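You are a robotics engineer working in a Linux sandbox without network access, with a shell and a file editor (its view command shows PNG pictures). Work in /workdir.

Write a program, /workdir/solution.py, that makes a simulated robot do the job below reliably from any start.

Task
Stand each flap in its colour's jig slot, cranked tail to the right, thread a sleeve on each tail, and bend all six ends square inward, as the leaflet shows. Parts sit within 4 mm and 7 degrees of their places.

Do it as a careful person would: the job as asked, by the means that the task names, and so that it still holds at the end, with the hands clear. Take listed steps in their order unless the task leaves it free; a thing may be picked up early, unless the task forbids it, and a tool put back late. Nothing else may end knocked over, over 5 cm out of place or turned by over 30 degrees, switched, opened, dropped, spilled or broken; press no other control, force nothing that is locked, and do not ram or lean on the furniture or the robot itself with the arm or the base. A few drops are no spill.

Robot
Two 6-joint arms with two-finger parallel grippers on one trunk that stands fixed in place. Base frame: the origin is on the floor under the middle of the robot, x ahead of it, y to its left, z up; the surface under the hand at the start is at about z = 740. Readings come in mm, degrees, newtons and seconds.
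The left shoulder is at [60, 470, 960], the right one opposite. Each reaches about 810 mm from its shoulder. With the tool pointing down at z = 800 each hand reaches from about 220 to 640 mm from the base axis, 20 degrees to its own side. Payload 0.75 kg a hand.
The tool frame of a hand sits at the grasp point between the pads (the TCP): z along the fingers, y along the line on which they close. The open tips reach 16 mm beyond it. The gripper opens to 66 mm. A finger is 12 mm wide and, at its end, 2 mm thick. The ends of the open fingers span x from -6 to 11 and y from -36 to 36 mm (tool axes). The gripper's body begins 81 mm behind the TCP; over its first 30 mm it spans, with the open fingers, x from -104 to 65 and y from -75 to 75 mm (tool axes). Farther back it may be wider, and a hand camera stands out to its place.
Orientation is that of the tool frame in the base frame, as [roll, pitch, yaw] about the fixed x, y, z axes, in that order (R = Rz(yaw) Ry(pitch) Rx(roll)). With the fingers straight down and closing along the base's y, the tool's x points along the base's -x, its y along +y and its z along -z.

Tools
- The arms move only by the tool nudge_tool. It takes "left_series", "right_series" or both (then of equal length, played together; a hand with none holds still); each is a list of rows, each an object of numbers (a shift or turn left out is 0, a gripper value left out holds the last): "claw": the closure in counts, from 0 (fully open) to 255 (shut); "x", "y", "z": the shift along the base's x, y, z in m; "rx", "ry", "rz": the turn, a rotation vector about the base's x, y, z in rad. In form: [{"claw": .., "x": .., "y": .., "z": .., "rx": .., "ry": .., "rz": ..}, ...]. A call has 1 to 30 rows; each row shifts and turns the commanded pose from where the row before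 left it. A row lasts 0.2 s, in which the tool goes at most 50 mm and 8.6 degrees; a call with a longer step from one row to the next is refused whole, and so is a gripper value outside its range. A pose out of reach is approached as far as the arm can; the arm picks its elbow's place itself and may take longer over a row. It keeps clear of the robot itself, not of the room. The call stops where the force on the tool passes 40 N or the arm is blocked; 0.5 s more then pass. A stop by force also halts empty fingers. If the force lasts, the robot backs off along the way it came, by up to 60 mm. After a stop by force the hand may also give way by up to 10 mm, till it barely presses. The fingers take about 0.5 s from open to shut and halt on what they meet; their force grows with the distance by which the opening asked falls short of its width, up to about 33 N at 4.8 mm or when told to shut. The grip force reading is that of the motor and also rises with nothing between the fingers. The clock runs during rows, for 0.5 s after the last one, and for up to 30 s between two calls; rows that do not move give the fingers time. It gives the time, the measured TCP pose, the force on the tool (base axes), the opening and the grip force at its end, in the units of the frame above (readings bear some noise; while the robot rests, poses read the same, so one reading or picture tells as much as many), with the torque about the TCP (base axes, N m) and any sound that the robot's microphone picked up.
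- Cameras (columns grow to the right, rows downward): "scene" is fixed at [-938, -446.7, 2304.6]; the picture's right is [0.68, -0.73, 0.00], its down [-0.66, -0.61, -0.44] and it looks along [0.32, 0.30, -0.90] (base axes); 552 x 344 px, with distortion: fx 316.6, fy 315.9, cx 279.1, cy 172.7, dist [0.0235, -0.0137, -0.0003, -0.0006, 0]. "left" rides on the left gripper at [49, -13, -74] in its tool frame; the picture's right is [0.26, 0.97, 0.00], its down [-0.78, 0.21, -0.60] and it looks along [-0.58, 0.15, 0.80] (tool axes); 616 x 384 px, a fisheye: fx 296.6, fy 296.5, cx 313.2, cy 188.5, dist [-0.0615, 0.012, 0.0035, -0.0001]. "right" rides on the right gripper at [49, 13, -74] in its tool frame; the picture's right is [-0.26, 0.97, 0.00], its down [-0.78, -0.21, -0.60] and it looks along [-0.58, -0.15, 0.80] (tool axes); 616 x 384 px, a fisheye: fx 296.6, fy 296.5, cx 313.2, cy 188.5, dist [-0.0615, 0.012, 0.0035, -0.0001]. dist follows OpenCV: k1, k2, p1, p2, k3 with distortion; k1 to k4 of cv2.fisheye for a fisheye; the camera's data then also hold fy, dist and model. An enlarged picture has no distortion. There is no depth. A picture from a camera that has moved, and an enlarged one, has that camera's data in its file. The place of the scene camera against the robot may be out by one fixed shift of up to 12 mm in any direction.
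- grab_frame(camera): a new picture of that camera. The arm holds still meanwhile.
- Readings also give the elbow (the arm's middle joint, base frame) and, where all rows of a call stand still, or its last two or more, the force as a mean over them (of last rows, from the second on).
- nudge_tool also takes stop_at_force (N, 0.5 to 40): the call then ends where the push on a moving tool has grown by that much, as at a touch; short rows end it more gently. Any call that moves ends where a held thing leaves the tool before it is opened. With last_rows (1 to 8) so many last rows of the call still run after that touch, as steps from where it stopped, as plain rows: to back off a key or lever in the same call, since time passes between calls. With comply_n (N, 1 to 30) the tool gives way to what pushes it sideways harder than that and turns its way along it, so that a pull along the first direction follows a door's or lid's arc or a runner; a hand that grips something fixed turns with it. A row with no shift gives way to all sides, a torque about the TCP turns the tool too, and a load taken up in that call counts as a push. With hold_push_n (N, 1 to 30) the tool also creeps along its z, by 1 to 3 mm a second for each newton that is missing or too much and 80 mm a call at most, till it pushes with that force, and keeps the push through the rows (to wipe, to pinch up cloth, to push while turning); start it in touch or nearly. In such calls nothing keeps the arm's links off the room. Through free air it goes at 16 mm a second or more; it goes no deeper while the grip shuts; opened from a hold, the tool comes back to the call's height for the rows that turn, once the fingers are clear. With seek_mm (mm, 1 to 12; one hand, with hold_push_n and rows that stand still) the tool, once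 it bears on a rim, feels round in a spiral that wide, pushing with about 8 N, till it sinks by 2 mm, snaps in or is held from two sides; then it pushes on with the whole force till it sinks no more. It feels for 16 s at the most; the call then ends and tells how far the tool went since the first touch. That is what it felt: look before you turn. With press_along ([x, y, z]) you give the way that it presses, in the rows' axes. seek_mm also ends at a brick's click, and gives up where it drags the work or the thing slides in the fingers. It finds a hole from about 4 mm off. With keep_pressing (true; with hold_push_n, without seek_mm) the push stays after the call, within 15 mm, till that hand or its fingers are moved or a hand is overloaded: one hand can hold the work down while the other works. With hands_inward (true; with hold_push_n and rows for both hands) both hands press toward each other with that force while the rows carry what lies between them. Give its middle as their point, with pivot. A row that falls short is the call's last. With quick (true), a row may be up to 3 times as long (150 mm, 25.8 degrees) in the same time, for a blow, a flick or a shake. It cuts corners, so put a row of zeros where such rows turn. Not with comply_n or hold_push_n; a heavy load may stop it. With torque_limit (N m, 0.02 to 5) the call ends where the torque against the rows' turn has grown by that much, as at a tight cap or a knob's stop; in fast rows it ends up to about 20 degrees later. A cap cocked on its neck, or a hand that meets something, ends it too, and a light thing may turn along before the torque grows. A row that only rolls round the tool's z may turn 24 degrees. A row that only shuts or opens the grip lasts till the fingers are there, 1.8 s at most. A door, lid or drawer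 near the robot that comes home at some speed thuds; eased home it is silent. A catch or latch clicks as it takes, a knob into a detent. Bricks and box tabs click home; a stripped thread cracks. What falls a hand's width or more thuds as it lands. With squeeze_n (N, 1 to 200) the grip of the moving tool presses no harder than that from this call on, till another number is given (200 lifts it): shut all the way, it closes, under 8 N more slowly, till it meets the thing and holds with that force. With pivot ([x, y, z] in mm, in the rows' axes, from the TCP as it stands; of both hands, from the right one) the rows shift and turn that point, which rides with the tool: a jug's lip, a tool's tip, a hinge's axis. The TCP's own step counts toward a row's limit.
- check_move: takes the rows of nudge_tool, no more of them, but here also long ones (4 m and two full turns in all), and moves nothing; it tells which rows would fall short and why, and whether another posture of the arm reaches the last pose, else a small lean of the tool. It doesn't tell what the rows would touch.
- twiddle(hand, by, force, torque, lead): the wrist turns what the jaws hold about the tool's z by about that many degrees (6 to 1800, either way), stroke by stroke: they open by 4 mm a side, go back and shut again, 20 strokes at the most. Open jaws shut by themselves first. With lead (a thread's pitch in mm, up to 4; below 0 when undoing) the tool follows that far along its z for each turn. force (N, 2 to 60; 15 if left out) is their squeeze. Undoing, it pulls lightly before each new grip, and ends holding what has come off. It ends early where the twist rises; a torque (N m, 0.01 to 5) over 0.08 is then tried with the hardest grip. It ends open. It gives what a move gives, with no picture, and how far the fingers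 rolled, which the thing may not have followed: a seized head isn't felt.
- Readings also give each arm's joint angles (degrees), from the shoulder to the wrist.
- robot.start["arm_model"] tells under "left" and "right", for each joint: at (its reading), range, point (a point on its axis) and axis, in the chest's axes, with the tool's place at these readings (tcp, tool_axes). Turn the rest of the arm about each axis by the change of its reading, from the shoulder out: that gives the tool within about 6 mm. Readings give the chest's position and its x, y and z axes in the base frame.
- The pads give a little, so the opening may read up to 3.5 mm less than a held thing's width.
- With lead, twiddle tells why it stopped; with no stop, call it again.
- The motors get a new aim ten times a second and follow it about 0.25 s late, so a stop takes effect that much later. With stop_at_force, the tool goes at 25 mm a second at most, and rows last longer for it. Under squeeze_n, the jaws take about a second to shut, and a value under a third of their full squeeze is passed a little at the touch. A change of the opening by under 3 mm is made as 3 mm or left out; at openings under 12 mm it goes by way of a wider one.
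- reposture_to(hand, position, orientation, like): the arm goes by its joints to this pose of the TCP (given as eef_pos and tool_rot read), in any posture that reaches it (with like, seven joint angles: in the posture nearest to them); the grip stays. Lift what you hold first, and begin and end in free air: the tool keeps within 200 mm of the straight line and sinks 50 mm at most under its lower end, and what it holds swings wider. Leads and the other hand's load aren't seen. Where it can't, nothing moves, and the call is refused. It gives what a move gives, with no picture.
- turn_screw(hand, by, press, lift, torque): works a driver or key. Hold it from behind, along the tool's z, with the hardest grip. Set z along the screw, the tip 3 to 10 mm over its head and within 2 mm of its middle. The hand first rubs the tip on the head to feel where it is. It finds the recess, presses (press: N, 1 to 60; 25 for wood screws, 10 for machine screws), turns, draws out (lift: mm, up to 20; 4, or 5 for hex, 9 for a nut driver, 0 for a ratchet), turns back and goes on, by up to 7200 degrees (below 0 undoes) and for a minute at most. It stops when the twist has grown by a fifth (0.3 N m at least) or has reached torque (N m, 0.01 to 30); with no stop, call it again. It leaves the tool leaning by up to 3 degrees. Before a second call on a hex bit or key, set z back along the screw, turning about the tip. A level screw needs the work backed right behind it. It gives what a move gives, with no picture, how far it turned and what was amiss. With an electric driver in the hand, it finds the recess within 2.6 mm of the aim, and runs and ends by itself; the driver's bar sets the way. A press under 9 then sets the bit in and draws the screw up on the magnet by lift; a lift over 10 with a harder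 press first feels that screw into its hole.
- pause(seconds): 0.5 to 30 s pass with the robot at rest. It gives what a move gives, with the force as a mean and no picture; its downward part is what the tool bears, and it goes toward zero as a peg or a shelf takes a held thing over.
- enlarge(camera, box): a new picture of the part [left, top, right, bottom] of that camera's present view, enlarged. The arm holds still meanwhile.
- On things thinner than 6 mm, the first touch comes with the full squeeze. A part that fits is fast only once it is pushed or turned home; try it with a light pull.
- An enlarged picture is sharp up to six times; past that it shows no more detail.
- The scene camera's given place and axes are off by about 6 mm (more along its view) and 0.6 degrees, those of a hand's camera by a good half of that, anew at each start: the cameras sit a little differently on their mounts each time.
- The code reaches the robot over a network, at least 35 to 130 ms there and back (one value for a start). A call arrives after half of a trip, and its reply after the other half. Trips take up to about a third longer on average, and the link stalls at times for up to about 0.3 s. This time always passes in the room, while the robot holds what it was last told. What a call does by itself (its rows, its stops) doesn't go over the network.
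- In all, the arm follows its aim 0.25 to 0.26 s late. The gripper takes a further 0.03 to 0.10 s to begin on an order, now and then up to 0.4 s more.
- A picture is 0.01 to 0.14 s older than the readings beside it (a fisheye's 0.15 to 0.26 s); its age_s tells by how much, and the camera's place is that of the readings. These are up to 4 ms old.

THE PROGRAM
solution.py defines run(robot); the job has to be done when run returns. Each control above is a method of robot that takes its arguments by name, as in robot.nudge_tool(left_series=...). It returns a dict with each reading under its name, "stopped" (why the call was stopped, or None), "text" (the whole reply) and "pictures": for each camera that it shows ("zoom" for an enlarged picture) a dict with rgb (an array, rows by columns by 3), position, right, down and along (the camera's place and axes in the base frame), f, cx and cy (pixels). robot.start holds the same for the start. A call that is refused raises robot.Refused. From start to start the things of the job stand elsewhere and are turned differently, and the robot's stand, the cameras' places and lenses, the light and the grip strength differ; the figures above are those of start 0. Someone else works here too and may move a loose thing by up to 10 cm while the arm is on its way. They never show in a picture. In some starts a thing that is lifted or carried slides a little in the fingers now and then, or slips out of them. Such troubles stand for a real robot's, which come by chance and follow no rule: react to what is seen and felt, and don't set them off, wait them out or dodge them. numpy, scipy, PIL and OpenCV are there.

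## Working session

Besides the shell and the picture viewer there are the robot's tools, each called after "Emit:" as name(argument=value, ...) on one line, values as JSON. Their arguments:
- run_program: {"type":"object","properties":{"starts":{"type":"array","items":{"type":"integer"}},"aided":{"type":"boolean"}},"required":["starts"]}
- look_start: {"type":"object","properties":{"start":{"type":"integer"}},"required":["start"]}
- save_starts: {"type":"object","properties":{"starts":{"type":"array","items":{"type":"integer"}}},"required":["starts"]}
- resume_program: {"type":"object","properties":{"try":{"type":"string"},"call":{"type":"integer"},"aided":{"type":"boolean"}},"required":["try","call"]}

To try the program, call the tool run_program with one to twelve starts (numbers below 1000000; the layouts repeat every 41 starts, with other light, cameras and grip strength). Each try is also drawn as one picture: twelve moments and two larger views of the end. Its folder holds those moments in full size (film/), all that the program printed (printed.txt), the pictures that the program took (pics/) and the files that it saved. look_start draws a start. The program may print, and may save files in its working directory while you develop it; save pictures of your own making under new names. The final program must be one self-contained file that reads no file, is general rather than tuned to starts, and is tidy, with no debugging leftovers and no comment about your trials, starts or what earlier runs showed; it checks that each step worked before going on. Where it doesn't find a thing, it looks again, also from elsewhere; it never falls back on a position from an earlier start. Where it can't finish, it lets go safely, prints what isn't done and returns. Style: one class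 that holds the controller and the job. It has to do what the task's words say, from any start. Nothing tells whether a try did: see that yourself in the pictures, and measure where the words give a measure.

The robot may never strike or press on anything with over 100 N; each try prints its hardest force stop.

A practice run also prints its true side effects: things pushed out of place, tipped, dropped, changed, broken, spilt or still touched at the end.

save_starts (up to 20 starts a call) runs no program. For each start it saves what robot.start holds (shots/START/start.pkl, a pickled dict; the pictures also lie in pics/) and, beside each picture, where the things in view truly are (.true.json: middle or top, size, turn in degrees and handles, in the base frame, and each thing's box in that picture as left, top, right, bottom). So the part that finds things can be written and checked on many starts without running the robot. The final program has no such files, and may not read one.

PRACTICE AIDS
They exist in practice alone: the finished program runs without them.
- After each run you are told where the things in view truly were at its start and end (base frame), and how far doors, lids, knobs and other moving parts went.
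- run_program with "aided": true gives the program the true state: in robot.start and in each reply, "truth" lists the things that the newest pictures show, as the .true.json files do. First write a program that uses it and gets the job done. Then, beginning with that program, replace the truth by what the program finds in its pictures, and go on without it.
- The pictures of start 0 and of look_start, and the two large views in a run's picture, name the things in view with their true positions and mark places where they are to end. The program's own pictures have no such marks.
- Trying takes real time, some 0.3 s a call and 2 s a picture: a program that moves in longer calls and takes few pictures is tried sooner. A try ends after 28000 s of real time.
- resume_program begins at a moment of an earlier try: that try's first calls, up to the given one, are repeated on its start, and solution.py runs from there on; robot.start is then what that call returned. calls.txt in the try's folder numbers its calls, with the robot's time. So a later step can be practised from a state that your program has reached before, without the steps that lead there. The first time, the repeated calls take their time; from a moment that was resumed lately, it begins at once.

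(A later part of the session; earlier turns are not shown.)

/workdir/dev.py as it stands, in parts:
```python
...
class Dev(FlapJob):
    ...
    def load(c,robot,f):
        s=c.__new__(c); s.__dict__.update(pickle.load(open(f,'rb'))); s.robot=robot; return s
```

```bash
cd /workdir && sed -n 720,1131p job.py
```

```text
            found = fit(pic, lambda x: placed(inv(camera) @ pose @ screw(x), flap_outline(flap.bends + x[6:])[shown]),
                        block_diag(cov, spread(np.ones(2) * bend * DEG)))
            found.pose = pose @ screw(found.x)
            if found.share > 0.5 and found.count >= 25:
                fits.append(found)
                if found.share > 0.7:
                    break
        if not fits:
            return None
        found = max(fits, key=lambda found: found.merit)
        flap.pose, flap.bends = found.pose, flap.bends + found.x[6:]
        found.cov, found.pic = found.cov[:6, :6], pic
        return found

    def fit_sleeve(self, arm, pic, pose, cov):
        """The best fit of a sleeve near a pose, whichever way its flats are turned; it has the true pose."""
        camera, fits = self.camera(arm), []
        for roll in (0, 10, 20):
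            rolled = turn('z', roll)
            outline = placed(rolled, sleeve_outline(carry(inv(pose @ rolled), camera[:3, 3])))
            fits.append(fit(pic, lambda x: placed(inv(camera) @ pose @ screw(x), outline), cov, tries=2))
        found = max(fits, key=lambda found: found.merit)
        found.pose = pose @ screw(found.x)
        return found

    def see_sleeve(self, arm, pose, cov, half, held=False):
        """The true pose of a sleeve that is near a pose, or None if it isn't seen."""
        pic = self.picture_of(arm, pose[:3, 3], half)
        if held:
            pic.free[4:-4, 4:-4] = 1
        found = self.fit_sleeve(arm, pic, pose, cov)
        return found.pose if found.share > 0.45 and found.count > 40 else None

    def viewpoint(self, arm, point, heading, tilt, distance):
        """The hand's pose from which its camera sees a point clear of the fingers."""
        pose = pointing(point, heading, tilt)
        return pose @ frame(-arm.mount[:3, 3] - distance * unit(np.array([-0.27, 0, 1])))

    def find_jig(self):
        arm = self.right
        self.cov[:6, :6] = spread(30, 30, 3, 0.1 * DEG, 0.1 * DEG, 4 * DEG)
        self.cov[self.left.errors, self.left.errors] = self.cov[arm.errors, arm.errors] = ARM_ERROR
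        for place in ((390, -250, 1090), (440, -160, 1100), (350, -350, 1100), (400, -60, 1100)):
            self.work = shift()
            self.move(arm, pointing(place, 0, 12))
            pic, tried = self.picture(arm, np.array([0, 0, 1.0]), 190), []
            outline = FURNITURE[in_sight(np.array([-200, 0, 400]), FURNITURE, SOLIDS)][::4]
            poses = [shift(z=770) @ turn('z', yaw) for yaw in range(-24, 25, 4)]
            for self.work in likely_poses(pic, self.camera(arm), lambda pose: outline, poses,
                                          np.arange(320, 700, 6.0), np.arange(-520, 160, 6.0), 2, 4):
                tried.append((self.fit_furniture(arm, pic), self.work))
            found, self.work = max(tried, key=lambda pair: pair[0].merit)
            if found.share > 0.68 and found.count > 300:
                self.state, self.cov, arm.looked = found.state, found.state_cov, self.joints(arm)
                return
        raise Trouble('the jig is not to be seen')

    def from_base(self, pose):
        return inv(self.work_frame()) @ pose

    def outward(self, arm, point):
        """The heading in the work frame from an arm's shoulder to a point."""
        way = point - carry(inv(self.work_frame()), arm.points[1])
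        return np.arctan2(way[1], way[0]) / DEG

    def tour(self, arm, views):
        """Calibrate an arm by looking at the fixed things from several sides."""
        good = 0
        for point, heading, tilt, distance in views:
            goal = self.viewpoint(arm, point, heading, tilt, distance)
            if self.joints_for(arm, goal) is not None:
                self.move(arm, goal)
                good += self.orient(arm, point, 150)
        if good < 2:
            raise Trouble(f'the {arm.name} camera cannot make out the jig and racks')

    def colour(self, arm, pic, points):
        return np.median(sample(pic.tones, pixels(pic, carry(inv(self.camera(arm)), points))[:, None])[:, 0], axis=0)

    def label_colours(self):
        arm, point = self.right, np.array([-28, 0, 0])
        self.move(arm, self.viewpoint(arm, point, 0, 15, 380))
        self.orient(arm, point, 150)
        pic = self.picture_of(arm, point, 150)
        return np.array([self.colour(arm, pic, carry(slot, line((-20, -28, -4), (20, -28, -4))[:, :3])) for slot in SLOTS])

    def flap_colour(self, flap):
        arm = self.left
        for heading in (None, -45, -15):
            if heading is not None:
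                self.travel(arm, self.viewpoint(arm, carry(flap.pose, (0, 0, 70)), heading, 35, 320))
                self.orient(arm, flap.pose[:3, 3], 130)
            found = self.see_flap(arm, flap, (0, 0, 80), 85, IN_RACK)
            if found:
                return self.colour(arm, found.pic, carry(flap.pose, line((-35, 0, 76.5), (35, 0, 76.5), step=1)[:, :3]))
        raise Trouble('a flap is not to be seen in its rack')

    def prepare(self):
        """Calibrate the cameras and the arms, and give each flap the slot of its colour."""
        for arm in (self.left, self.right):
            self.park(arm)
            self.calibrate_mount(arm)
        self.find_jig()
        self.tour(self.right, [((0, 100, 10), 35, 30, 380), ((0, 0, 10), 85, 35, 380), ((0, -130, 10), 40, 15, 320),
                               ((0, -200, 0), -20, 15, 340)])
        labels = self.label_colours()
        self.park(self.right)
        self.tour(self.left, [((-20, 230, 0), -40, 30, 430), ((-10, 130, 10), -80, 35, 450), ((-30, 300, 0), -55, 25, 380),
                              ((-30, 300, 0), -10, 25, 380), ((-30, 325, 50), -30, 35, 330)])
        meshes = np.array([self.flap_colour(flap) for flap in self.flaps])
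        unlike = norm((labels - labels.mean(0))[:, None] - (meshes - meshes.mean(0)), axis=-1) ** 2
        self.flaps = [self.flaps[i] for i in linear_sum_assignment(unlike)[1]]
        for flap, slot in zip(self.flaps, SLOTS):
            flap.slot = slot

    # ------------------------------------------------------------ standing the flaps in their slots

    def pick_flap(self, flap):
        """Take a flap out of its rack with the left hand."""
        arm, middle = self.left, (0, 0, 70)
        self.grip(arm, 66)
        self.travel(arm, self.viewpoint(arm, carry(flap.pose, middle), -30, 35, 300))
        self.orient(arm, carry(flap.pose, middle), 130)
        found = self.see_flap(arm, flap, middle, 90, IN_RACK, guesses=swung((0, 0, 10), 5, 25))
        need(found, 'a flap is not to be seen in its rack')
        self.grip(arm, 34)
        self.move(arm, upright(flap.pose) @ LEFT_GRIP @ shift(z=-80))
        self.orient(arm, flap.pose[:3, 3], 150)
        need(self.see_flap(arm, flap, middle, 120, found.cov + DRIFT), 'a flap is not where it was')
        self.settle(arm, upright(flap.pose) @ LEFT_GRIP, 15)
        need(self.grip(arm, 0) > 0.25, 'the left fingers missed a flap')
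        arm.held = pinched(inv(self.hand(arm)) @ flap.pose)
        self.move(arm, shift(z=45) @ self.hand(arm), pace=12)

    def hand_over(self, flap):
        """Pass a flap from the left hand to the right one."""
        left, arm, middle = self.left, self.right, (0, 0, 75)
        self.move(left, shift(-95, 0, max(OVERHEAD + 20 - self.hand(left)[2, 3], 0)) @ self.hand(left), self.from_base(HANDOVER) @ LEFT_GRIP)
        flap.pose = self.hand(left) @ left.held
        self.grip(arm, 66)
        self.travel(arm, self.viewpoint(arm, carry(flap.pose, middle), 55, 50, 250))
        found = self.see_flap(arm, flap, middle, 115, about(LEFT_GRIP[:3, 3], spread([4] * 3, 2 * DEG, 4 * DEG, 2 * DEG)),
                              guesses=swung(LEFT_GRIP[:3, 3], 8, 64))
        need(found, 'the flap in the left hand is not to be seen')
        left.held = pinched(inv(self.hand(left)) @ flap.pose)
        tail_up = np.clip(np.arcsin(flap.pose[2, 0]) / DEG, 0, 13)
        grip = RIGHT_GRIP @ turn('y', -tail_up)
        self.grip(arm, 40)
        self.move(arm, flap.pose @ grip @ shift(z=-70))
        found = self.see_flap(arm, flap, middle, 170, found.cov + 4 * DRIFT)
        need(found, 'the flap in the left hand is not to be seen')
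        self.settle(arm, flap.pose @ grip, 15)
        self.see_flap(arm, flap, (30, 0, 50), 190, found.cov + 2 * DRIFT)
        need(self.grip(arm, 0) > 0.25, 'the right fingers missed a flap')
        arm.held = pinched(inv(self.hand(arm)) @ flap.pose)
        self.grip(left, 40)
        self.move(left, self.hand(left) @ shift(z=-70), self.from_base(PARKED['left']))

    def face_slot(self, slot):
        """Bring the left camera to where it sees the face of a flap in or over a slot."""
        arm, point = self.left, carry(slot, (0, 0, 90))
        self.grip(arm, 66)
        self.travel(arm, *[self.viewpoint(arm, point, heading, 50, distance)
                           for heading, distance in ((-45, 320), (-50, 380), (-55, 440), (-60, 500), (-63, 560), (-66, 620))])
        need(self.orient(arm, carry(slot, (0, 0, 10)), self.span(arm, point, 140)), 'the left camera does not see the jig')

    def watch_held_flap(self, flap):
        """Find with the left camera how a flap has slid in the right fingers, whose own camera sees it edge on."""
        arm, point = self.right, carry(inv(self.right.held), (0, 0, 0))
        need(self.holds(arm), 'a flap slipped out of the right fingers')
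        flap.pose = self.hand(arm) @ arm.held
        cov = about(point, spread(4, 0.7, 4, 0.7 * DEG, 4 * DEG, 0.7 * DEG))
        need(self.see_flap(self.left, flap, (0, 0, 75), self.span(self.left, flap.pose[:3, 3], 100), cov, guesses=swung(point, 8, 64)),
             'the flap in the right hand is not to be seen')
        slid = unscrew(inv(arm.held) @ inv(self.hand(arm)) @ flap.pose) * (1, 0, 1, 0, 1, 0)
        if norm(slid[:3]) > 2.5 or abs(slid[4]) > 1.5 * DEG:
            arm.held = arm.held @ screw(slid)
        return flap.pose

    def see_held_flap(self, flap, doubt):
        """Find the jig and the plane of the flap in the right hand afresh."""
        arm = self.right
        flap.pose = self.hand(arm) @ arm.held
        self.orient(arm, carry(flap.slot, (0, 0, SLOT_DEPTH)), 130)
        flap.pose = self.hand(arm) @ arm.held
        cov = about(RIGHT_GRIP[:3, 3], spread(0.2, 0.6 * doubt, 0.2, doubt * DEG, 0.2 * DEG, doubt * DEG))
        if self.see_flap(arm, flap, (20, 0, 25), 130, cov):
            arm.held = inv(self.hand(arm)) @ flap.pose

    def insert_flap(self, flap):
        """Lower the flap in the right hand into its slot, and let go once it is seen to be down."""
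        arm, slot = self.right, flap.slot
        if self.hand(arm)[2, 3] > OVERHEAD:
            self.move(arm, shift(-70, 0, 170) @ slot @ inv(arm.held))
        self.move(arm, shift(z=65) @ slot @ inv(arm.held))
        self.orient(arm, carry(slot, (0, 0, SLOT_DEPTH)), 130)
        self.face_slot(slot)
        self.watch_held_flap(flap)
        self.see_held_flap(flap, 1)
        for _ in range(8):
            self.move(arm, shift(z=SLOT_DEPTH + 8) @ slot @ inv(arm.held), pace=10)
            self.see_held_flap(flap, 0.3)
            foot, mouth = arm.held[:3, 3], carry(slot, (0, 0, SLOT_DEPTH - 0.5))
            self.take_aim(arm, foot, mouth, 0.7)
            self.dip(arm, foot, mouth[2] - 8)
            self.see_held_flap(flap, 0.3)
            if carry(inv(slot), self.watch_held_flap(flap)[:3, 3])[2] < SLOT_DEPTH - 4:
                self.move(arm, slot @ inv(arm.held), pace=8)
                self.watch_held_flap(flap)
                if self.seated(flap, 5, 3):
                    break
        else:
            raise Trouble('a flap does not go into its slot')
        self.grip(arm, 30)
        self.move(arm, self.hand(arm) @ shift(z=-70))

    def regrip_flap(self, flap):
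        """Take a flap that stands askew in its slot with the right hand again."""
        arm, grip = self.right, upright(flap.pose) @ RIGHT_GRIP
        self.grip(arm, 30)
        self.travel(arm, grip @ shift(z=-70))
        self.orient(arm, carry(flap.slot, (0, 0, SLOT_DEPTH)), 130)
        self.settle(arm, grip, 15)
        need(self.grip(arm, 0) > 0.25, 'the right fingers missed a flap')
        arm.held = pinched(inv(self.hand(arm)) @ flap.pose)
        self.move(arm, shift(z=45) @ self.hand(arm), pace=12)

    def inspect_flap(self, flap):
        """Look at a flap in its slot with the left camera."""
        flap.pose = self.seat(flap)
        need(self.see_flap(self.left, flap, (0, 0, 85), self.span(self.left, flap.pose[:3, 3], 90), IN_SLOT, 2, swung((0, 0, 20), 5, 30)),
             'a flap is not in its slot')

    @staticmethod
    def seated(flap, distance=2.7, degrees=1.7):
        """Whether a flap is down in its slot and level, whichever way it leans in the slot's play."""
        error = unscrew(inv(flap.slot) @ upright(flap.pose))
        return norm(error[:3]) < distance and abs(error[4]) < degrees * DEG

    @staticmethod
    def seat(flap):
        """The pose of a flap that is down in its slot and level, leaning as it does now."""
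        error = unscrew(inv(flap.slot @ shift(z=10)) @ flap.pose @ shift(z=10))
        play = np.array([1, 0, 0, 3 * DEG, 0, 0])
        return flap.slot @ shift(z=10) @ screw(np.clip(error, -play, play)) @ shift(z=-10)

    def stand_flap(self, flap):
        if not self.holds(self.right):
            if norm(flap.pose[:3, 3] - flap.slot[:3, 3]) < 25:
                self.regrip_flap(flap)
            else:
                if not self.holds(self.left):
                    self.pick_flap(flap)
                self.hand_over(flap)
        self.insert_flap(flap)
        self.inspect_flap(flap)
        need(self.seated(flap), 'a flap does not sit in its slot')

    # ------------------------------------------------------------ threading the sleeves

    def find_sleeve(self):
        """The pose of the free sleeve nearest to the jig."""
        arm = self.right
        self.grip(arm, 66)
        self.travel(arm, self.viewpoint(arm, STRIP, self.outward(arm, STRIP) + 30, 15, 290))
        self.orient(arm, STRIP, 150)
        pic, camera = self.picture_of(arm, STRIP, 100), self.camera(arm)
        grid = np.arange(-110, 110.0)
        poses = likely_poses(pic, camera, lambda pose: sleeve_outline(carry(inv(pose), camera[:3, 3]))[::2],
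                             [frame(STRIP) @ shift(z=SLEEVE_HALF)], grid, grid, 1, 6)
        fits = [self.fit_sleeve(arm, pic, pose, spread(1, 1, 2, [0.3 * DEG] * 3)) for pose in poses]
        found = [found.pose for found in fits if found.share > 0.47 and found.count > 80]
        need(found, 'no sleeve is to be seen')
        return max(found, key=lambda pose: pose[1, 3])

    def pick_sleeve(self):
        """Take a sleeve with the right hand."""
        arm, sleeve = self.right, self.find_sleeve()
        grip = pointing((0, 0, 3.5), self.outward(arm, sleeve[:3, 3]) + 70, 30) @ shift(0.5, 0, 4)
        self.grip(arm, 30)
        for back, doubt in ((110, 4), (30, 1.5)):
            self.move(arm, frame(sleeve[:3, 3]) @ grip @ shift(z=-back))
            self.orient(arm, sleeve[:3, 3], 140)
            sleeve = self.see_sleeve(arm, frame(sleeve[:3, 3]), spread([doubt] * 3, [0.3 * DEG] * 3), 45)
            need(sleeve is not None, 'a sleeve is not where it was')
        self.settle(arm, frame(sleeve[:3, 3]) @ grip, 10)
        held = inv(self.hand(arm)) @ frame(sleeve[:3, 3])
        need(6 < self.grip(arm, 0) < 10, 'the fingers missed a sleeve')
        arm.held = shift(y=-held[1, 3]) @ held
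        self.move(arm, shift(z=40) @ self.hand(arm))

    def see_held_sleeve(self):
        arm = self.right
        need(self.holds(arm), 'a sleeve slipped out of the fingers')
        across = block_diag(arm.held[:3, :3], arm.held[:3, :3])
        cov = across.T @ spread(1.5, 0.3, 1.5, 1 * DEG, 4 * DEG, 1 * DEG) @ across
        sleeve = self.see_sleeve(arm, self.hand(arm) @ arm.held, cov, 36, held=True)
        need(sleeve is not None, 'the sleeve in the hand is not to be seen')
        arm.held = inv(self.hand(arm)) @ sleeve

    def over_tail(self, flap, height):
        """The hand's pose at which its sleeve is in line with a flap's tail, with its foot at a height over the tip."""
        line_up = flap.pose @ end_pose(TAIL, flap.bends[TAIL]) @ shift(z=END_LENGTH + SLEEVE_HALF + height)
        along = (line_up @ inv(self.right.held))[:3, 2]
        heading = self.outward(self.right, line_up[:3, 3]) - np.arctan2(along[1], along[0]) / DEG
        return line_up @ turn('z', heading) @ inv(self.right.held)

    def see_tail(self, flap, half):
        """Find the jig and a flap afresh; give the tip of its tail."""
        self.orient(self.right, carry(flap.slot, (20, 0, SLOT_DEPTH)), 130)
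        need(self.see_flap(self.right, flap, (35, 0, 115), half, LEANING, guesses=swung((0, 0, 10), 2, 6)), 'a tail is not to be seen')
        return carry(flap.pose @ end_pose(TAIL, flap.bends[TAIL]), (0, 0, END_LENGTH))

    def thread_sleeve(self, flap):
        arm, flap.pose = self.right, self.seat(flap)
        if not self.holds(arm):
            self.pick_sleeve()
        self.see_held_sleeve()
        self.travel(arm, self.over_tail(flap, 25) @ shift(z=-60))
        self.see_tail(flap, 95)
        self.see_held_sleeve()
        for _ in range(10):
            self.move(arm, self.over_tail(flap, 7), pace=15)
            tip = self.see_tail(flap, 80)
            self.see_held_sleeve()
            foot = carry(arm.held, (0, 0, -SLEEVE_HALF))
            self.take_aim(arm, foot, tip, 0.45)
            self.dip(arm, foot, tip[2] - 7)
            tip = self.see_tail(flap, 80)
            self.see_held_sleeve()
            inside = carry(inv(self.hand(arm) @ arm.held), tip)
            if inside[2] > 3 - SLEEVE_HALF and norm(inside[:2]) < 3:
                break
            self.move(arm, shift(z=tip[2] + 7 - carry(self.hand(arm), foot)[2]) @ self.hand(arm), pace=15)
        else:
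            raise Trouble('a sleeve does not go onto its tail')
        self.move(arm, self.over_tail(flap, -40), pace=10)
        self.grip(arm, 30)
        self.move(arm, shift(z=30) @ self.hand(arm) @ shift(z=-40))
        self.see_tail(flap, 90)
        need(self.see_sleeve(arm, flap.pose @ SLEEVE_SEAT, spread(1, 1, 2, [5 * DEG] * 2, 0.1 * DEG), 36) is not None,
             'a sleeve is not on its tail')

    # ------------------------------------------------------------ bending the ends

    def choose_pliers(self, flap, end):
        """The hand's pose on an end, as square to it as leaves the joints room for the whole bend."""
        def merit(pliers):
            q, slack = WRIST_UP, 9 * DEG
            for bend, back in ((0, STAND_OFF), (0, shift()), (45, shift()), (95, shift()), (90, STAND_OFF)):
                q = self.joints_for(self.right, flap.pose @ end_pose(end, bend * DEG) @ pliers @ back, q)
                if q is None:
                    return -np.inf
                slack = min(slack, self.slack(self.right, q))
            return slack - 0.2 * norm(unscrew(inv(PLIERS[0]) @ pliers)[3:])
        return max(PLIERS, key=merit)

    def bend_end(self, flap, end):
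        """Turn an end about its bending point until it is square and the flap is still down in its slot."""
        arm, pliers = self.right, self.choose_pliers(flap, end)
        if self.joints(arm)[4] > 0:
            self.flip_wrist(arm, SLOTS[1] @ pointing((-40, -65, 265), 90, 90), WRIST_UP)
        for _ in range(6):
            self.grip(arm, 50)
            self.move(arm, flap.pose @ end_pose(end, flap.bends[end]) @ pliers @ STAND_OFF)
            oriented = flap.bends[end] > 45 * DEG and self.orient(arm, carry(flap.slot, (0, 0, SLOT_DEPTH)), 150)
            need(self.see_flap(arm, flap, (0, 0, 115), 150, LEANING + about((0, 0, 120), 9 * DRIFT),
                               np.where(np.arange(2) == end, 4, 1), swung((0, 0, 10), 3, 12)), 'an end is not to be seen')
            start, level = flap.bends[end], not oriented or self.seated(flap)
            if abs(start - 90 * DEG) < 3 * DEG and level:
                return
            self.grip(arm, 20)
            self.settle(arm, flap.pose @ end_pose(end, start) @ pliers, 12)
            need(self.grip(arm, 0) > 0.25, 'the fingers missed an end')
            hold = frame(carry(inv(flap.pose @ end_pose(end, start)), self.hand(arm)[:3, 3]), pliers[:3, :3])
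            hold = hold @ shift(y=carry(inv(hold), pliers[:3, 3])[1])
            finish = 90 * DEG + np.clip(90 * DEG - start, -OVERBEND[end], OVERBEND[end])
            drop = unscrew(inv(flap.pose) @ shift(z=-1.5) @ (flap.pose if level else self.seat(flap)))
            parts = np.linspace(0, 1, int(abs(finish - start) / (5 * DEG)) + 3)[1:]
            self.move(arm, *[flap.pose @ screw(t * drop) @ end_pose(end, start + t * (finish - start)) @ hold for t in parts])
            flap.pose, flap.bends[end] = self.seat(flap), 90 * DEG
            self.grip(arm, 12)
            self.move(arm, self.hand(arm) @ shift(z=-25), pace=12)
        raise Trouble('an end does not come square')

    # ------------------------------------------------------------ the job

    def withdraw(self, arm):
        """Take a hand out of the work: straight up with what it holds, else backward with open fingers."""
        if self.hand(arm)[2, 3] > OVERHEAD + 60:
            return
        stopped = arm.command is None
        if stopped:
            arm.command = self.joints(arm) - SAG * self.loads(arm, self.joints(arm))
        if self.holds(arm):
            self.move(arm, shift(z=60) @ self.hand(arm), pace=15)
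        else:
            self.grip(arm, max(self.width(arm), 20))
            self.move(arm, self.hand(arm) @ shift(z=-45), pace=15)
        if stopped:
            arm.command = None

    def attempt(self, step, *arguments):
        """Do a step; after trouble, get the hands out of the way and take it up again."""
        for tries_left in reversed(range(5)):
            try:
                return step(*arguments)
            except Trouble:
                for arm in (self.right, self.left):
                    self.withdraw(arm)
                if not tries_left:
                    raise
```

```bash
cd /workdir && cat dev.py stages.py st.py ov.py off.py t5.py kin.py
```

```text
import sys,os,pickle,time,traceback,glob
sys.path.insert(0,'/workdir')
import job
from job import *
np.set_printoptions(precision=2,suppress=True,linewidth=200)
def overlay(pic,O,txt=''):
    im=np.ascontiguousarray(pic.rgb[:,:,::-1]).copy()
    im[pic.free<.5]=im[pic.free<.5]//2+np.array([50,0,0],np.uint8)
    if len(O):
      uv,n,h=drawn(pic,O)
      for s in(-1,1):
        for u,v in np.rint(uv+s*h[:,None]*n).astype(int):
            if 0<=u<im.shape[1]-1 and 0<=v<im.shape[0]-1: im[v:v+2,u:u+2]=(0,0,255)
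    im=im[::-1,::-1].copy(); cv2.putText(im,txt,(4,18),0,.6,(0,255,255),2)
    return im
LOG=None
def log(*a):
    global LOG
    if LOG is None: LOG=open('log.txt','w')
    print(*a,file=LOG,flush=True)
_fit=job.fit
def fit(pic,model,cov,*a,**k):
    t=time.time(); r=_fit(pic,model,cov,*a,**k)
    who=sys._getframe(1).f_code.co_name; who2=sys._getframe(2).f_code.co_name
    sc=np.where(np.diag(cov)<.2**2,1/DEG,1); sc[:3]=1
    log(f'  fit p{pic.n} {who}<{who2} share {r.share:.2f} n {r.count} chi {r.x@inv(cov)@r.x:.0f} x',r.x*sc,'sd',np.sqrt(np.diag(r.cov))*sc,f'{time.time()-t:.1f}s')
    pic.k=getattr(pic,'k',-1)+1
    os.makedirs('o',exist_ok=True); cv2.imwrite(f'o/{pic.n:03d}_{pic.k}.jpg',overlay(pic,r.outline,f'{pic.n} {who2} {r.share:.2f}'),[1,88])
    return r
job.fit=fit
def pose6(T): return np.r_[T[:3,3],Rotation.from_matrix(T[:3,:3]).as_euler('xyz',degrees=True)]
class Dev(FlapJob):
    calls=0; npic=0
    def call(s,tool,**a):
        r=super().call(tool,**a); s.calls+=1
        if r.get('stopped'): log('STOPPED',s.calls,r['text'][:600])
        return r
    def picture(s,arm,ray,half):
        p=super().picture(arm,ray,half); p.n=s.npic; s.npic+=1
        os.makedirs('p',exist_ok=True)
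        pickle.dump(dict(rgb=p.rgb,f=p.f,centre=p.centre,free=p.free.astype(bool),hand=s.hand(arm),mount=arm.mount,arm=arm.name,q=s.joints(arm),width=s.width(arm),flaps=[(f.pose,f.bends.copy()) for f in s.flaps],call=s.calls),open(f'p/{p.n:03d}.pkl','wb'))
        return p
    def landed(s,arm,q,way):
        now=s.joints(arm); e=s.hand(arm,now)[:3,3]-s.hand(arm,q)[:3,3]
        log(f'move c{s.calls} t{s.reading["t"]:.0f}',arm.name,next(f.name for f in traceback.extract_stack()[::-1] if f.name not in('landed','follow','move','settle','travel')),'at',s.hand(arm)[:3,3].round(1),'err',e.round(1),'q',(now/DEG).round(0),'dq',(now-q)/DEG,'F',s.reading[arm.name+'_wrist_force'],'w',s.width(arm))
        with open('moves.pkl','ab') as f: pickle.dump((arm.name,q,now,way,s.loads(arm,q),arm.bias.copy(),SAG,FRICTION+LOAD_FRICTION*np.abs(s.loads(arm,q))),f)
        super().landed(arm,q,way)
    def grip(s,arm,width):
        w=super().grip(arm,width); log(f'grip c{s.calls}',arm.name,width,'->',w,s.reading[arm.name+'_finger_force'],s.reading[arm.name+'_wrist_force']); return w
    def dip(s,arm,point,height):
        a=carry(s.hand(arm),point); tg=s.target; q=s.swing(arm,point,tg); n=s.joints(arm); n[1]=q[1]; m0=carry(s.hand(arm,n),point)-tg
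        super().dip(arm,point,height)
        q=s.swing(arm,point,tg); n=s.joints(arm); n[1]=q[1]; m1=carry(s.hand(arm,n),point)-tg
        log('DIP from',(a-tg).round(2),'aimed',m0.round(2),'after',m1.round(2),'depth',(carry(s.hand(arm),point)-tg)[2].round(2))
    def take_aim(s,arm,point,target,w):
        s.target=target; super().take_aim(arm,point,target,w)
    def withdraw(s,arm):
        if arm is s.right:
            e=sys.exc_info(); m=f'TROUBLE c{s.calls} p{s.npic} '+'>'.join(f.name for f in traceback.extract_tb(e[2])[1:] if f.name!='need')+f': {e[1]}'
            log(m); print(m[:260])
        super().withdraw(arm)
    def watch_held_flap(s,flap):
        h=s.right.held.copy(); r=super().watch_held_flap(flap)
        log('WATCH',pose6(inv(h)@inv(s.hand(s.right))@flap.pose).round(1),'in slot',pose6(inv(flap.slot)@flap.pose).round(1)); return r
    def colour(s,*a):
        c=super().colour(*a); log('colour',c); return c
    def report(s):
        log('work',pose6(s.work_frame()))
        for a in(s.left,s.right):
            e=s.state[a.errors].reshape(4,6); log(a.name,'off',e[0]/DEG,'give',e[1]/DEG,'fixed',e[2,:3],e[2,3:]/DEG,'mount',a.mount[:3,3],'bias',a.bias.ravel()/DEG)
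    def save(s,tag):
        d={k:v for k,v in s.__dict__.items() if k!='robot'}
        pickle.dump(d,open(f'cp_{tag}.pkl','wb')); log('CHECKPOINT',tag,'call',s.calls)
    @classmethod
    def load(c,robot,f):
        s=c.__new__(c); s.__dict__.update(pickle.load(open(f,'rb'))); s.robot=robot; return s
from dev import *
def go(robot,cp=None,stop=None):
    stages=[('prep',lambda j:j.prepare())]+[(f'stood{i}',lambda j,i=i:j.attempt(j.stand_flap,j.flaps[i])) for i in range(3)]+[('parked',lambda j:j.park(j.left))]+[(f'sleeved{i}',lambda j,i=i:j.attempt(j.thread_sleeve,j.flaps[i])) for i in range(3)]+[(f'bent{e}{i}',lambda j,e=e,i=i:j.attempt(j.bend_end,j.flaps[i],e)) for e in(0,1) for i in range(3)]+[('end',lambda j:j.park(j.right))]
    j=Dev(robot) if cp is None else Dev.load(robot,glob.glob(f'/workdir/runs/{cp[0]}*/cp_{cp[1]}.pkl')[0])
    if cp: stages=stages[[n for n,_ in stages].index(cp[1])+1:]
    try:
        for n,f in stages:
            f(j); log('STATE',*[f'{pose6(inv(f.slot)@f.pose).round(1)} {(f.bends/DEG).round(1)}' for f in j.flaps]); j.save(n)
            if n==stop: break
    except Exception as e:
        log(traceback.format_exc()); print('FAILED',n,e)
    j.report()
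import sys,glob,re,numpy as np
np.set_printoptions(precision=1,suppress=True,linewidth=220)
def vec(s): return np.array(s.split(),float)
for f in sorted(sum([glob.glob(f'runs/{p}*/log.txt') for p in sys.argv[1:]],[])):
    L=open(f).read().split('\n'); out=[f.split('/')[1]]
    ho=[];prev=''
    for l in L:
        if 'see_flap<hand_over' in l and 'right travel' not in prev and prev.startswith('move') and ' n 2' in l and 'hand_over at' in prev: pass
        prev=l
    h=[vec(re.search(r' x \[(.*?)\]',l).group(1)) for l in L if 'see_flap<hand_over' in l]
    out.append('ho n%d max %s'%(len(h),np.abs(h).max(0)[[0,2,4]] if h else ''))
    w=np.array([vec(re.search(r'\[(.*?)\]',l).group(1)) for l in L if l.startswith('WATCH')])
    if len(w): out.append('watch n%d max %s'%(len(w),np.abs(w).max(0)[[0,1,2,4]]))
    p=[vec(re.search(r'at \[(.*?)\]',L[i-1]).group(1))[:2].round().astype(int).tolist() for i,l in enumerate(L) if l.startswith('grip') and ' 0 -> ' in l and 'pick_sleeve' in L[i-1]]
    out.append(str(p)); out.append('dips %d'%sum(l.startswith('DIP') for l in L))
    out.append('bends %d'%sum(l.startswith('grip') and ' 0 -> ' in l and 'bend_end' in L[i-1] for i,l in enumerate(L)))
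    out.append('stops %d'%sum(l.startswith('STOPPED') for l in L))
    print(*out)
import sys,glob,cv2,numpy as np
# ov.py run cols scale [numbers or ranges]
run=glob.glob(f'runs/{sys.argv[1]}*')[0]; cols=int(sys.argv[2]); sc=float(sys.argv[3]); fs=[]
for a in sys.argv[4:] or ['0-999']:
    if a[0] in'rg':
        import pickle
        lo,hi=(a[1:].split('-')*2)[:2]
        for n in range(int(lo),int(hi)+1):
            im=pickle.load(open(f'{run}/p/{n:03d}.pkl','rb'))['rgb'][::-1,::-1,::-1].copy()
            if a[0]=='g': im=(255*(im/255.)**.6).astype(np.uint8)
            cv2.putText(im,str(n),(4,18),0,.6,(0,255,255),2); fs.append(im)
        continue
    lo,hi=(a.split('-')*2)[:2]
    fs+=[cv2.imread(f) for f in sorted(glob.glob(run+'/o/*.jpg')) if int(lo)<=int(f.split('/')[-1][:3])<=int(hi)]
ims=[cv2.resize(f,None,fx=sc,fy=sc,interpolation=cv2.INTER_AREA if sc<1 else cv2.INTER_CUBIC) for f in fs]
ims+=[ims[0]*0]*(-len(ims)%cols)
cv2.imwrite('v.png',np.vstack([np.hstack(ims[i:i+cols]) for i in range(0,len(ims),cols)]))
from dev import *
import dev,glob
fit=dev._fit
def loadp(run,n):
    d=pickle.load(open(glob.glob(f'runs/{run}*')[0]+f'/p/{n:03d}.pkl','rb')); p=SimpleNamespace(**d); p.free=p.free.astype(np.float32); p.tones=tones(p.rgb); p.C=p.hand@p.mount; p.n=n; return p
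from off import *
import re
# replay the watch fits; compare the best fit with those one mesh pitch up and down
for run in ('023_start46','023_start45','023_start76','023_start34','023_start43'):
  seen=set()
  for l in open(f'runs/{run}/log.txt'):
    m=re.match(r'  fit p(\d+) see_flap<(watch_held_flap|inspect_flap)',l)
    if not m or m.group(1) in seen: continue
    seen.add(m.group(1)); p=loadp(run,int(m.group(1)))
    k=int(np.argmin([abs(f[0][1,3]-(p.C@shift(z=330))[1,3])+abs(f[0][0,3])*5+(f[0][2,3]<-5)*999 for f in p.flaps])); k=max(i for i,f in enumerate(p.flaps) if f[0][2,3]>-5)
    pose,b=p.flaps[k]; sol=SOLIDS+[(f[0],*MESH) for i,f in enumerate(p.flaps) if i!=k]
    def go(pose,cov):
        shown=in_sight(p.C[:3,3],placed(pose,flap_outline(b)),sol)
        r=fit(p,lambda x:placed(inv(p.C)@pose@screw(x),flap_outline(b+x[6:])[shown]),block_diag(cov,spread(np.ones(2)*.5*DEG))); r.pose=pose@screw(r.x); return r
    r=go(pose,about((25,0,48),spread(4,.7,4,.7*DEG,4*DEG,.7*DEG)))
    alt=[go(r.pose@shift(z=d),DRIFT).share for d in(-6.35,6.35)]
    print(run[4:],m.group(1),k,f'{r.share:.2f}',r.x[[0,2]].round(1),np.round(alt,2),end=' | ')
  print()
# ideal kinematic dry run over layouts
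from fake import *
import traceback
class K(FlapJob):
    def __init__(s,x,y,yaw=0):
        super().__init__(R); s.q={a.name:FlapJob.joints(s,a) for a in(s.left,s.right)}; s.w={'left':66,'right':66}
        s.true=shift(x,y,770)@turn('z',yaw); s.worst={}; s.trace=[]
    def joints(s,a): return s.q[a.name]
    def width(s,a): return s.w[a.name]
    def note(s,a,path):
        who=next(f.name for f in traceback.extract_stack()[::-1] if f.name not in('note','follow','move','settle','travel','reposture','flip_wrist'))
        m=min(s.slack(a,q) for q in path)/DEG; k=a.name[0]+':'+who
        if m<s.worst.get(k,(99,))[0]: s.worst[k]=(m,min(path,key=lambda q:s.slack(a,q))/DEG)
        for q in path: s.q[a.name]=q; s.trace.append((who,a.name,dict(s.q),[f.pose for f in s.flaps]))
    def follow(s,a,path): s.note(a,path)
    def reposture(s,a,q): s.note(a,[q])
    def grip(s,a,w):
        s.w[a.name]=w if w else s.thick
        if w: a.held=None
        return s.w[a.name]
    thick=.7
    def calibrate_mount(s,a): pass
    def find_jig(s): s.move(s.right,pointing((390,-250,1090),0,12)); s.work=s.true
    def orient(s,*a): return True
    def picture_of(s,*a): return None
    def colour(s,*a): return np.zeros(3)
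    def see_flap(s,*a,**k): return SimpleNamespace(cov=DRIFT,pic=None)
    def see_sleeve(s,a,pose,*b,**k): return pose
    n=0
    def find_sleeve(s):
        a=s.right; s.travel(a, s.viewpoint(a, STRIP, s.outward(a, STRIP) + 30, 15, 290)); s.n+=1; s.thick=8
        return frame(STRIP)@shift(0,120-60*s.n,SLEEVE_HALF)
    def face_slot(s,sl):
        super().face_slot(sl); s.pl.append(f'{norm(s.camera(s.left)[:3,3]-carry(sl,(0,0,90))):.0f}')
    def choose_pliers(s,f,e):
        p=super().choose_pliers(f,e); s.pl.append([i for i,P in enumerate(PLIERS) if P is p][0]); return p
    def all(s):
        s.pl=[]; s.prepare()
        for f in s.flaps: s.stand_flap(f)
        s.park(s.left)
        for f in s.flaps: s.thread_sleeve(f)
        for e in(0,1):
            for f in s.flaps: s.bend_end(f,e)
        s.park(s.right)
if __name__=='__main__':
  for x,y in [(460,-240),(460,-340),(560,-140),(510,-140),(460,-140),(560,-290),(510,-340),(410,-290)]:
    k=K(x,y)
    try: k.all(); r='ok'
    except Trouble as e: r='FAIL '+'>'.join(f.name for f in traceback.extract_tb(sys.exc_info()[2])[2:])
    print(x,y,r,k.pl,{n:f'{m:.0f} {q.round()}' for n,(m,q) in k.worst.items() if m<9})
```

View /workdir/start0/pics/000_right.png

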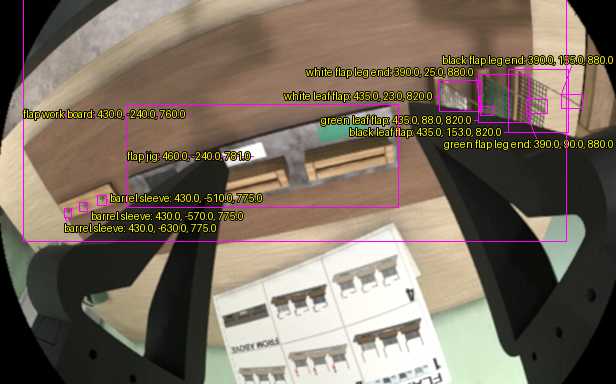

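```bash
cd /workdir && ls runs/023_start34 runs/023_start34/film | head -80; ls shots | head -50; nproc; free -g
```

```text
runs/023_start34:
calls.txt
cp_bent00.pkl
cp_bent01.pkl
cp_bent02.pkl
cp_bent10.pkl
cp_bent11.pkl
cp_bent12.pkl
cp_end.pkl
cp_parked.pkl
cp_prep.pkl
cp_sleeved0.pkl
cp_sleeved1.pkl
cp_sleeved2.pkl
cp_stood0.pkl
cp_stood1.pkl
cp_stood2.pkl
film
film.png
log.txt
moves.pkl
o
p
pics
printed.txt
solution.py

runs/023_start34/film:
00_0s.png
01_25s.png
02_51s.png
03_85s.png
04_112s.png
05_140s.png
06_182s.png
07_227s.png
08_288s.png
09_379s.png
10_469s.png
11_555s.png
0
1
10
11
12
13
14
15
16
17
18
19
2
20
21
22
23
24
25
26
27
28
29
3
30
31
32
33
34
35
36
37
38
39
4
5
6
7
8
9
2
               total        used        free      shared  buff/cache   available
Mem:               3           0           3           0           0           3
Swap:              0           0           0
```

View /workdir/runs/023_start34/film.png

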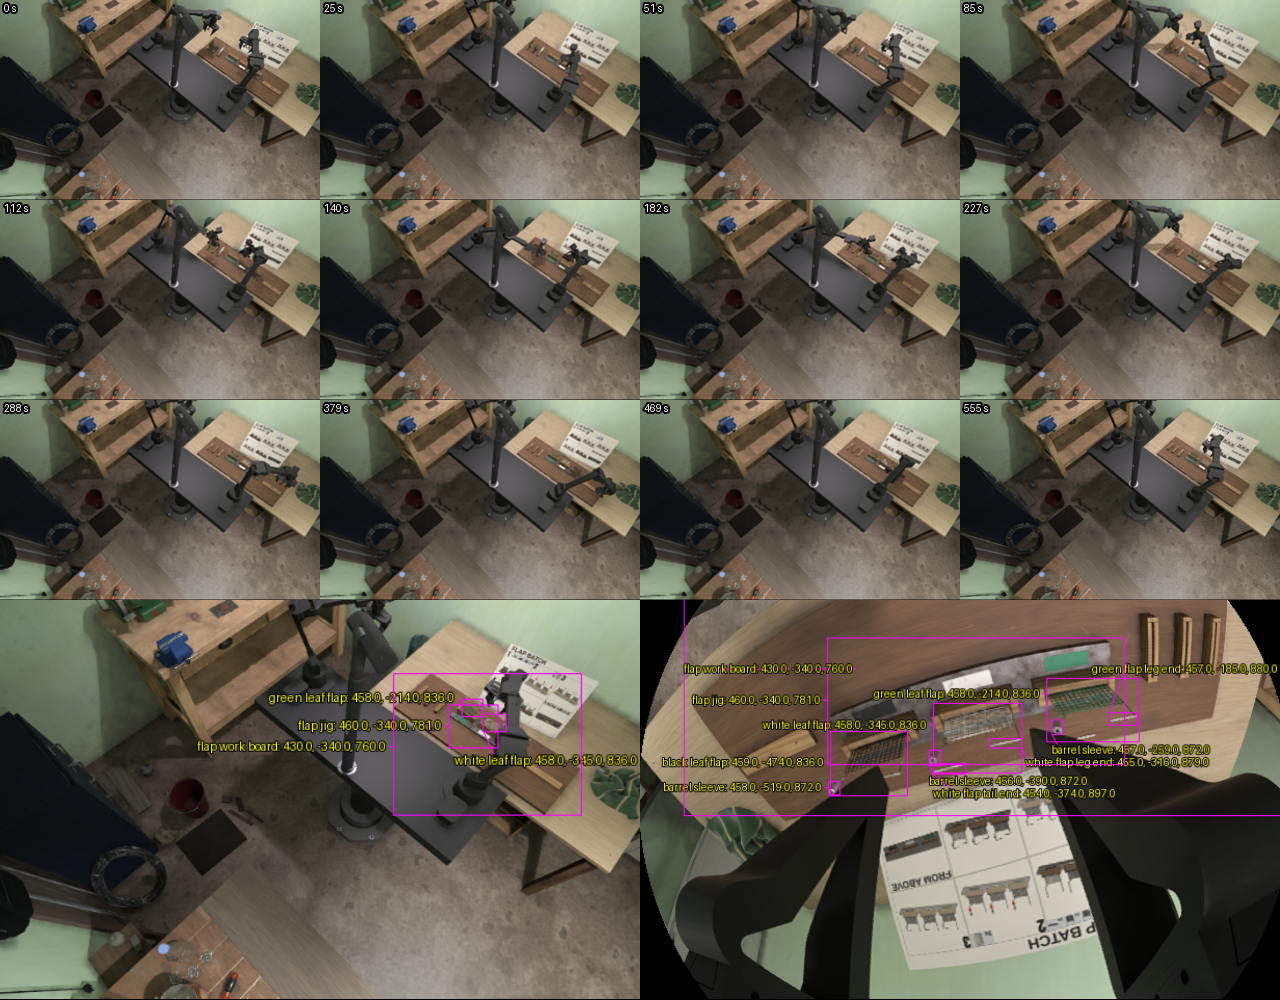

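```bash
cd /workdir && cat runs/023_start34/printed.txt | head -20; ls shots/0 shots/0/pics; python -c "
import json
d=json.load(open('shots/0/pics/000_scene.true.json')) if __import__('os').path.exists('shots/0/pics/000_scene.true.json') else None
print(json.dumps(d)[:3500])"; du -sh runs; df -h /workdir | tail -1
```

```text
shots/0:
pics
start.pkl

shots/0/pics:
000_left.json
000_left.png
000_left.true.json
000_right.json
000_right.png
000_right.true.json
000_scene.json
000_scene.png
000_scene.true.json
{"time_s": 0.0, "things": [{"name": "green leaf flap", "centre": [435.0, 88.0, 820.0], "size": [93.0, 2.0, 125.0], "yaw": 0.0, "tilt": 3, "foot_top_z": [758.0, 883.0], "box": [360, 65, 373, 86]}, {"name": "barrel sleeve", "centre": [430.0, -510.0, 775.0], "size": [9.0, 9.0, 15.0], "yaw": -90.0, "tilt": 0, "foot_top_z": [768.0, 783.0]}, {"name": "white leaf flap", "centre": [435.0, 23.0, 820.0], "size": [93.0, 2.0, 125.0], "yaw": 0.0, "tilt": 3, "foot_top_z": [758.0, 883.0], "box": [369, 70, 382, 91]}, {"name": "barrel sleeve", "centre": [430.0, -570.0, 775.0], "size": [9.0, 9.0, 15.0], "yaw": -90.0, "tilt": 0, "foot_top_z": [768.0, 783.0]}, {"name": "black leaf flap", "centre": [435.0, 153.0, 820.0], "size": [93.0, 2.0, 125.0], "yaw": 0.0, "tilt": 3, "foot_top_z": [758.0, 883.0], "box": [352, 59, 365, 79]}, {"name": "barrel sleeve", "centre": [430.0, -630.0, 775.0], "size": [9.0, 9.0, 15.0], "yaw": -90.0, "tilt": 0, "foot_top_z": [768.0, 783.0]}, {"name": "black flap leg end", "centre": [390.0, 155.0, 880.0], "moves": "turns", "axis": [0.0, 1.0, -0.05], "pivot": [390.0, 155.0, 864.0], "now": -0.0, "shut_open": [-110.0, 110.0]}, {"name": "green flap leg end", "centre": [390.0, 90.0, 880.0], "moves": "turns", "axis": [0.0, 1.0, -0.05], "pivot": [390.0, 90.0, 864.0], "now":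 -0.0, "shut_open": [-110.0, 110.0]}, {"name": "white flap leg end", "centre": [390.0, 25.0, 880.0], "moves": "turns", "axis": [0.0, 1.0, -0.05], "pivot": [390.0, 25.0, 864.0], "now": 0.0, "shut_open": [-110.0, 110.0]}, {"name": "flap jig", "centre": [460.0, -240.0, 781.0], "size": [390.0, 90.0, 46.0], "yaw": -90.0, "tilt": 0, "foot_top_z": [758.0, 804.0], "box": [380, 86, 436, 129]}, {"name": "flap work board", "centre": [430.0, -240.0, 760.0], "size": [880.0, 320.0, 40.0], "yaw": -90.0, "tilt": 0, "foot_top_z": [740.0, 780.0], "box": [334, 60, 490, 176]}]}
4.4G	runs
/dev/vda        252G  6.0G   76G   8% /
```

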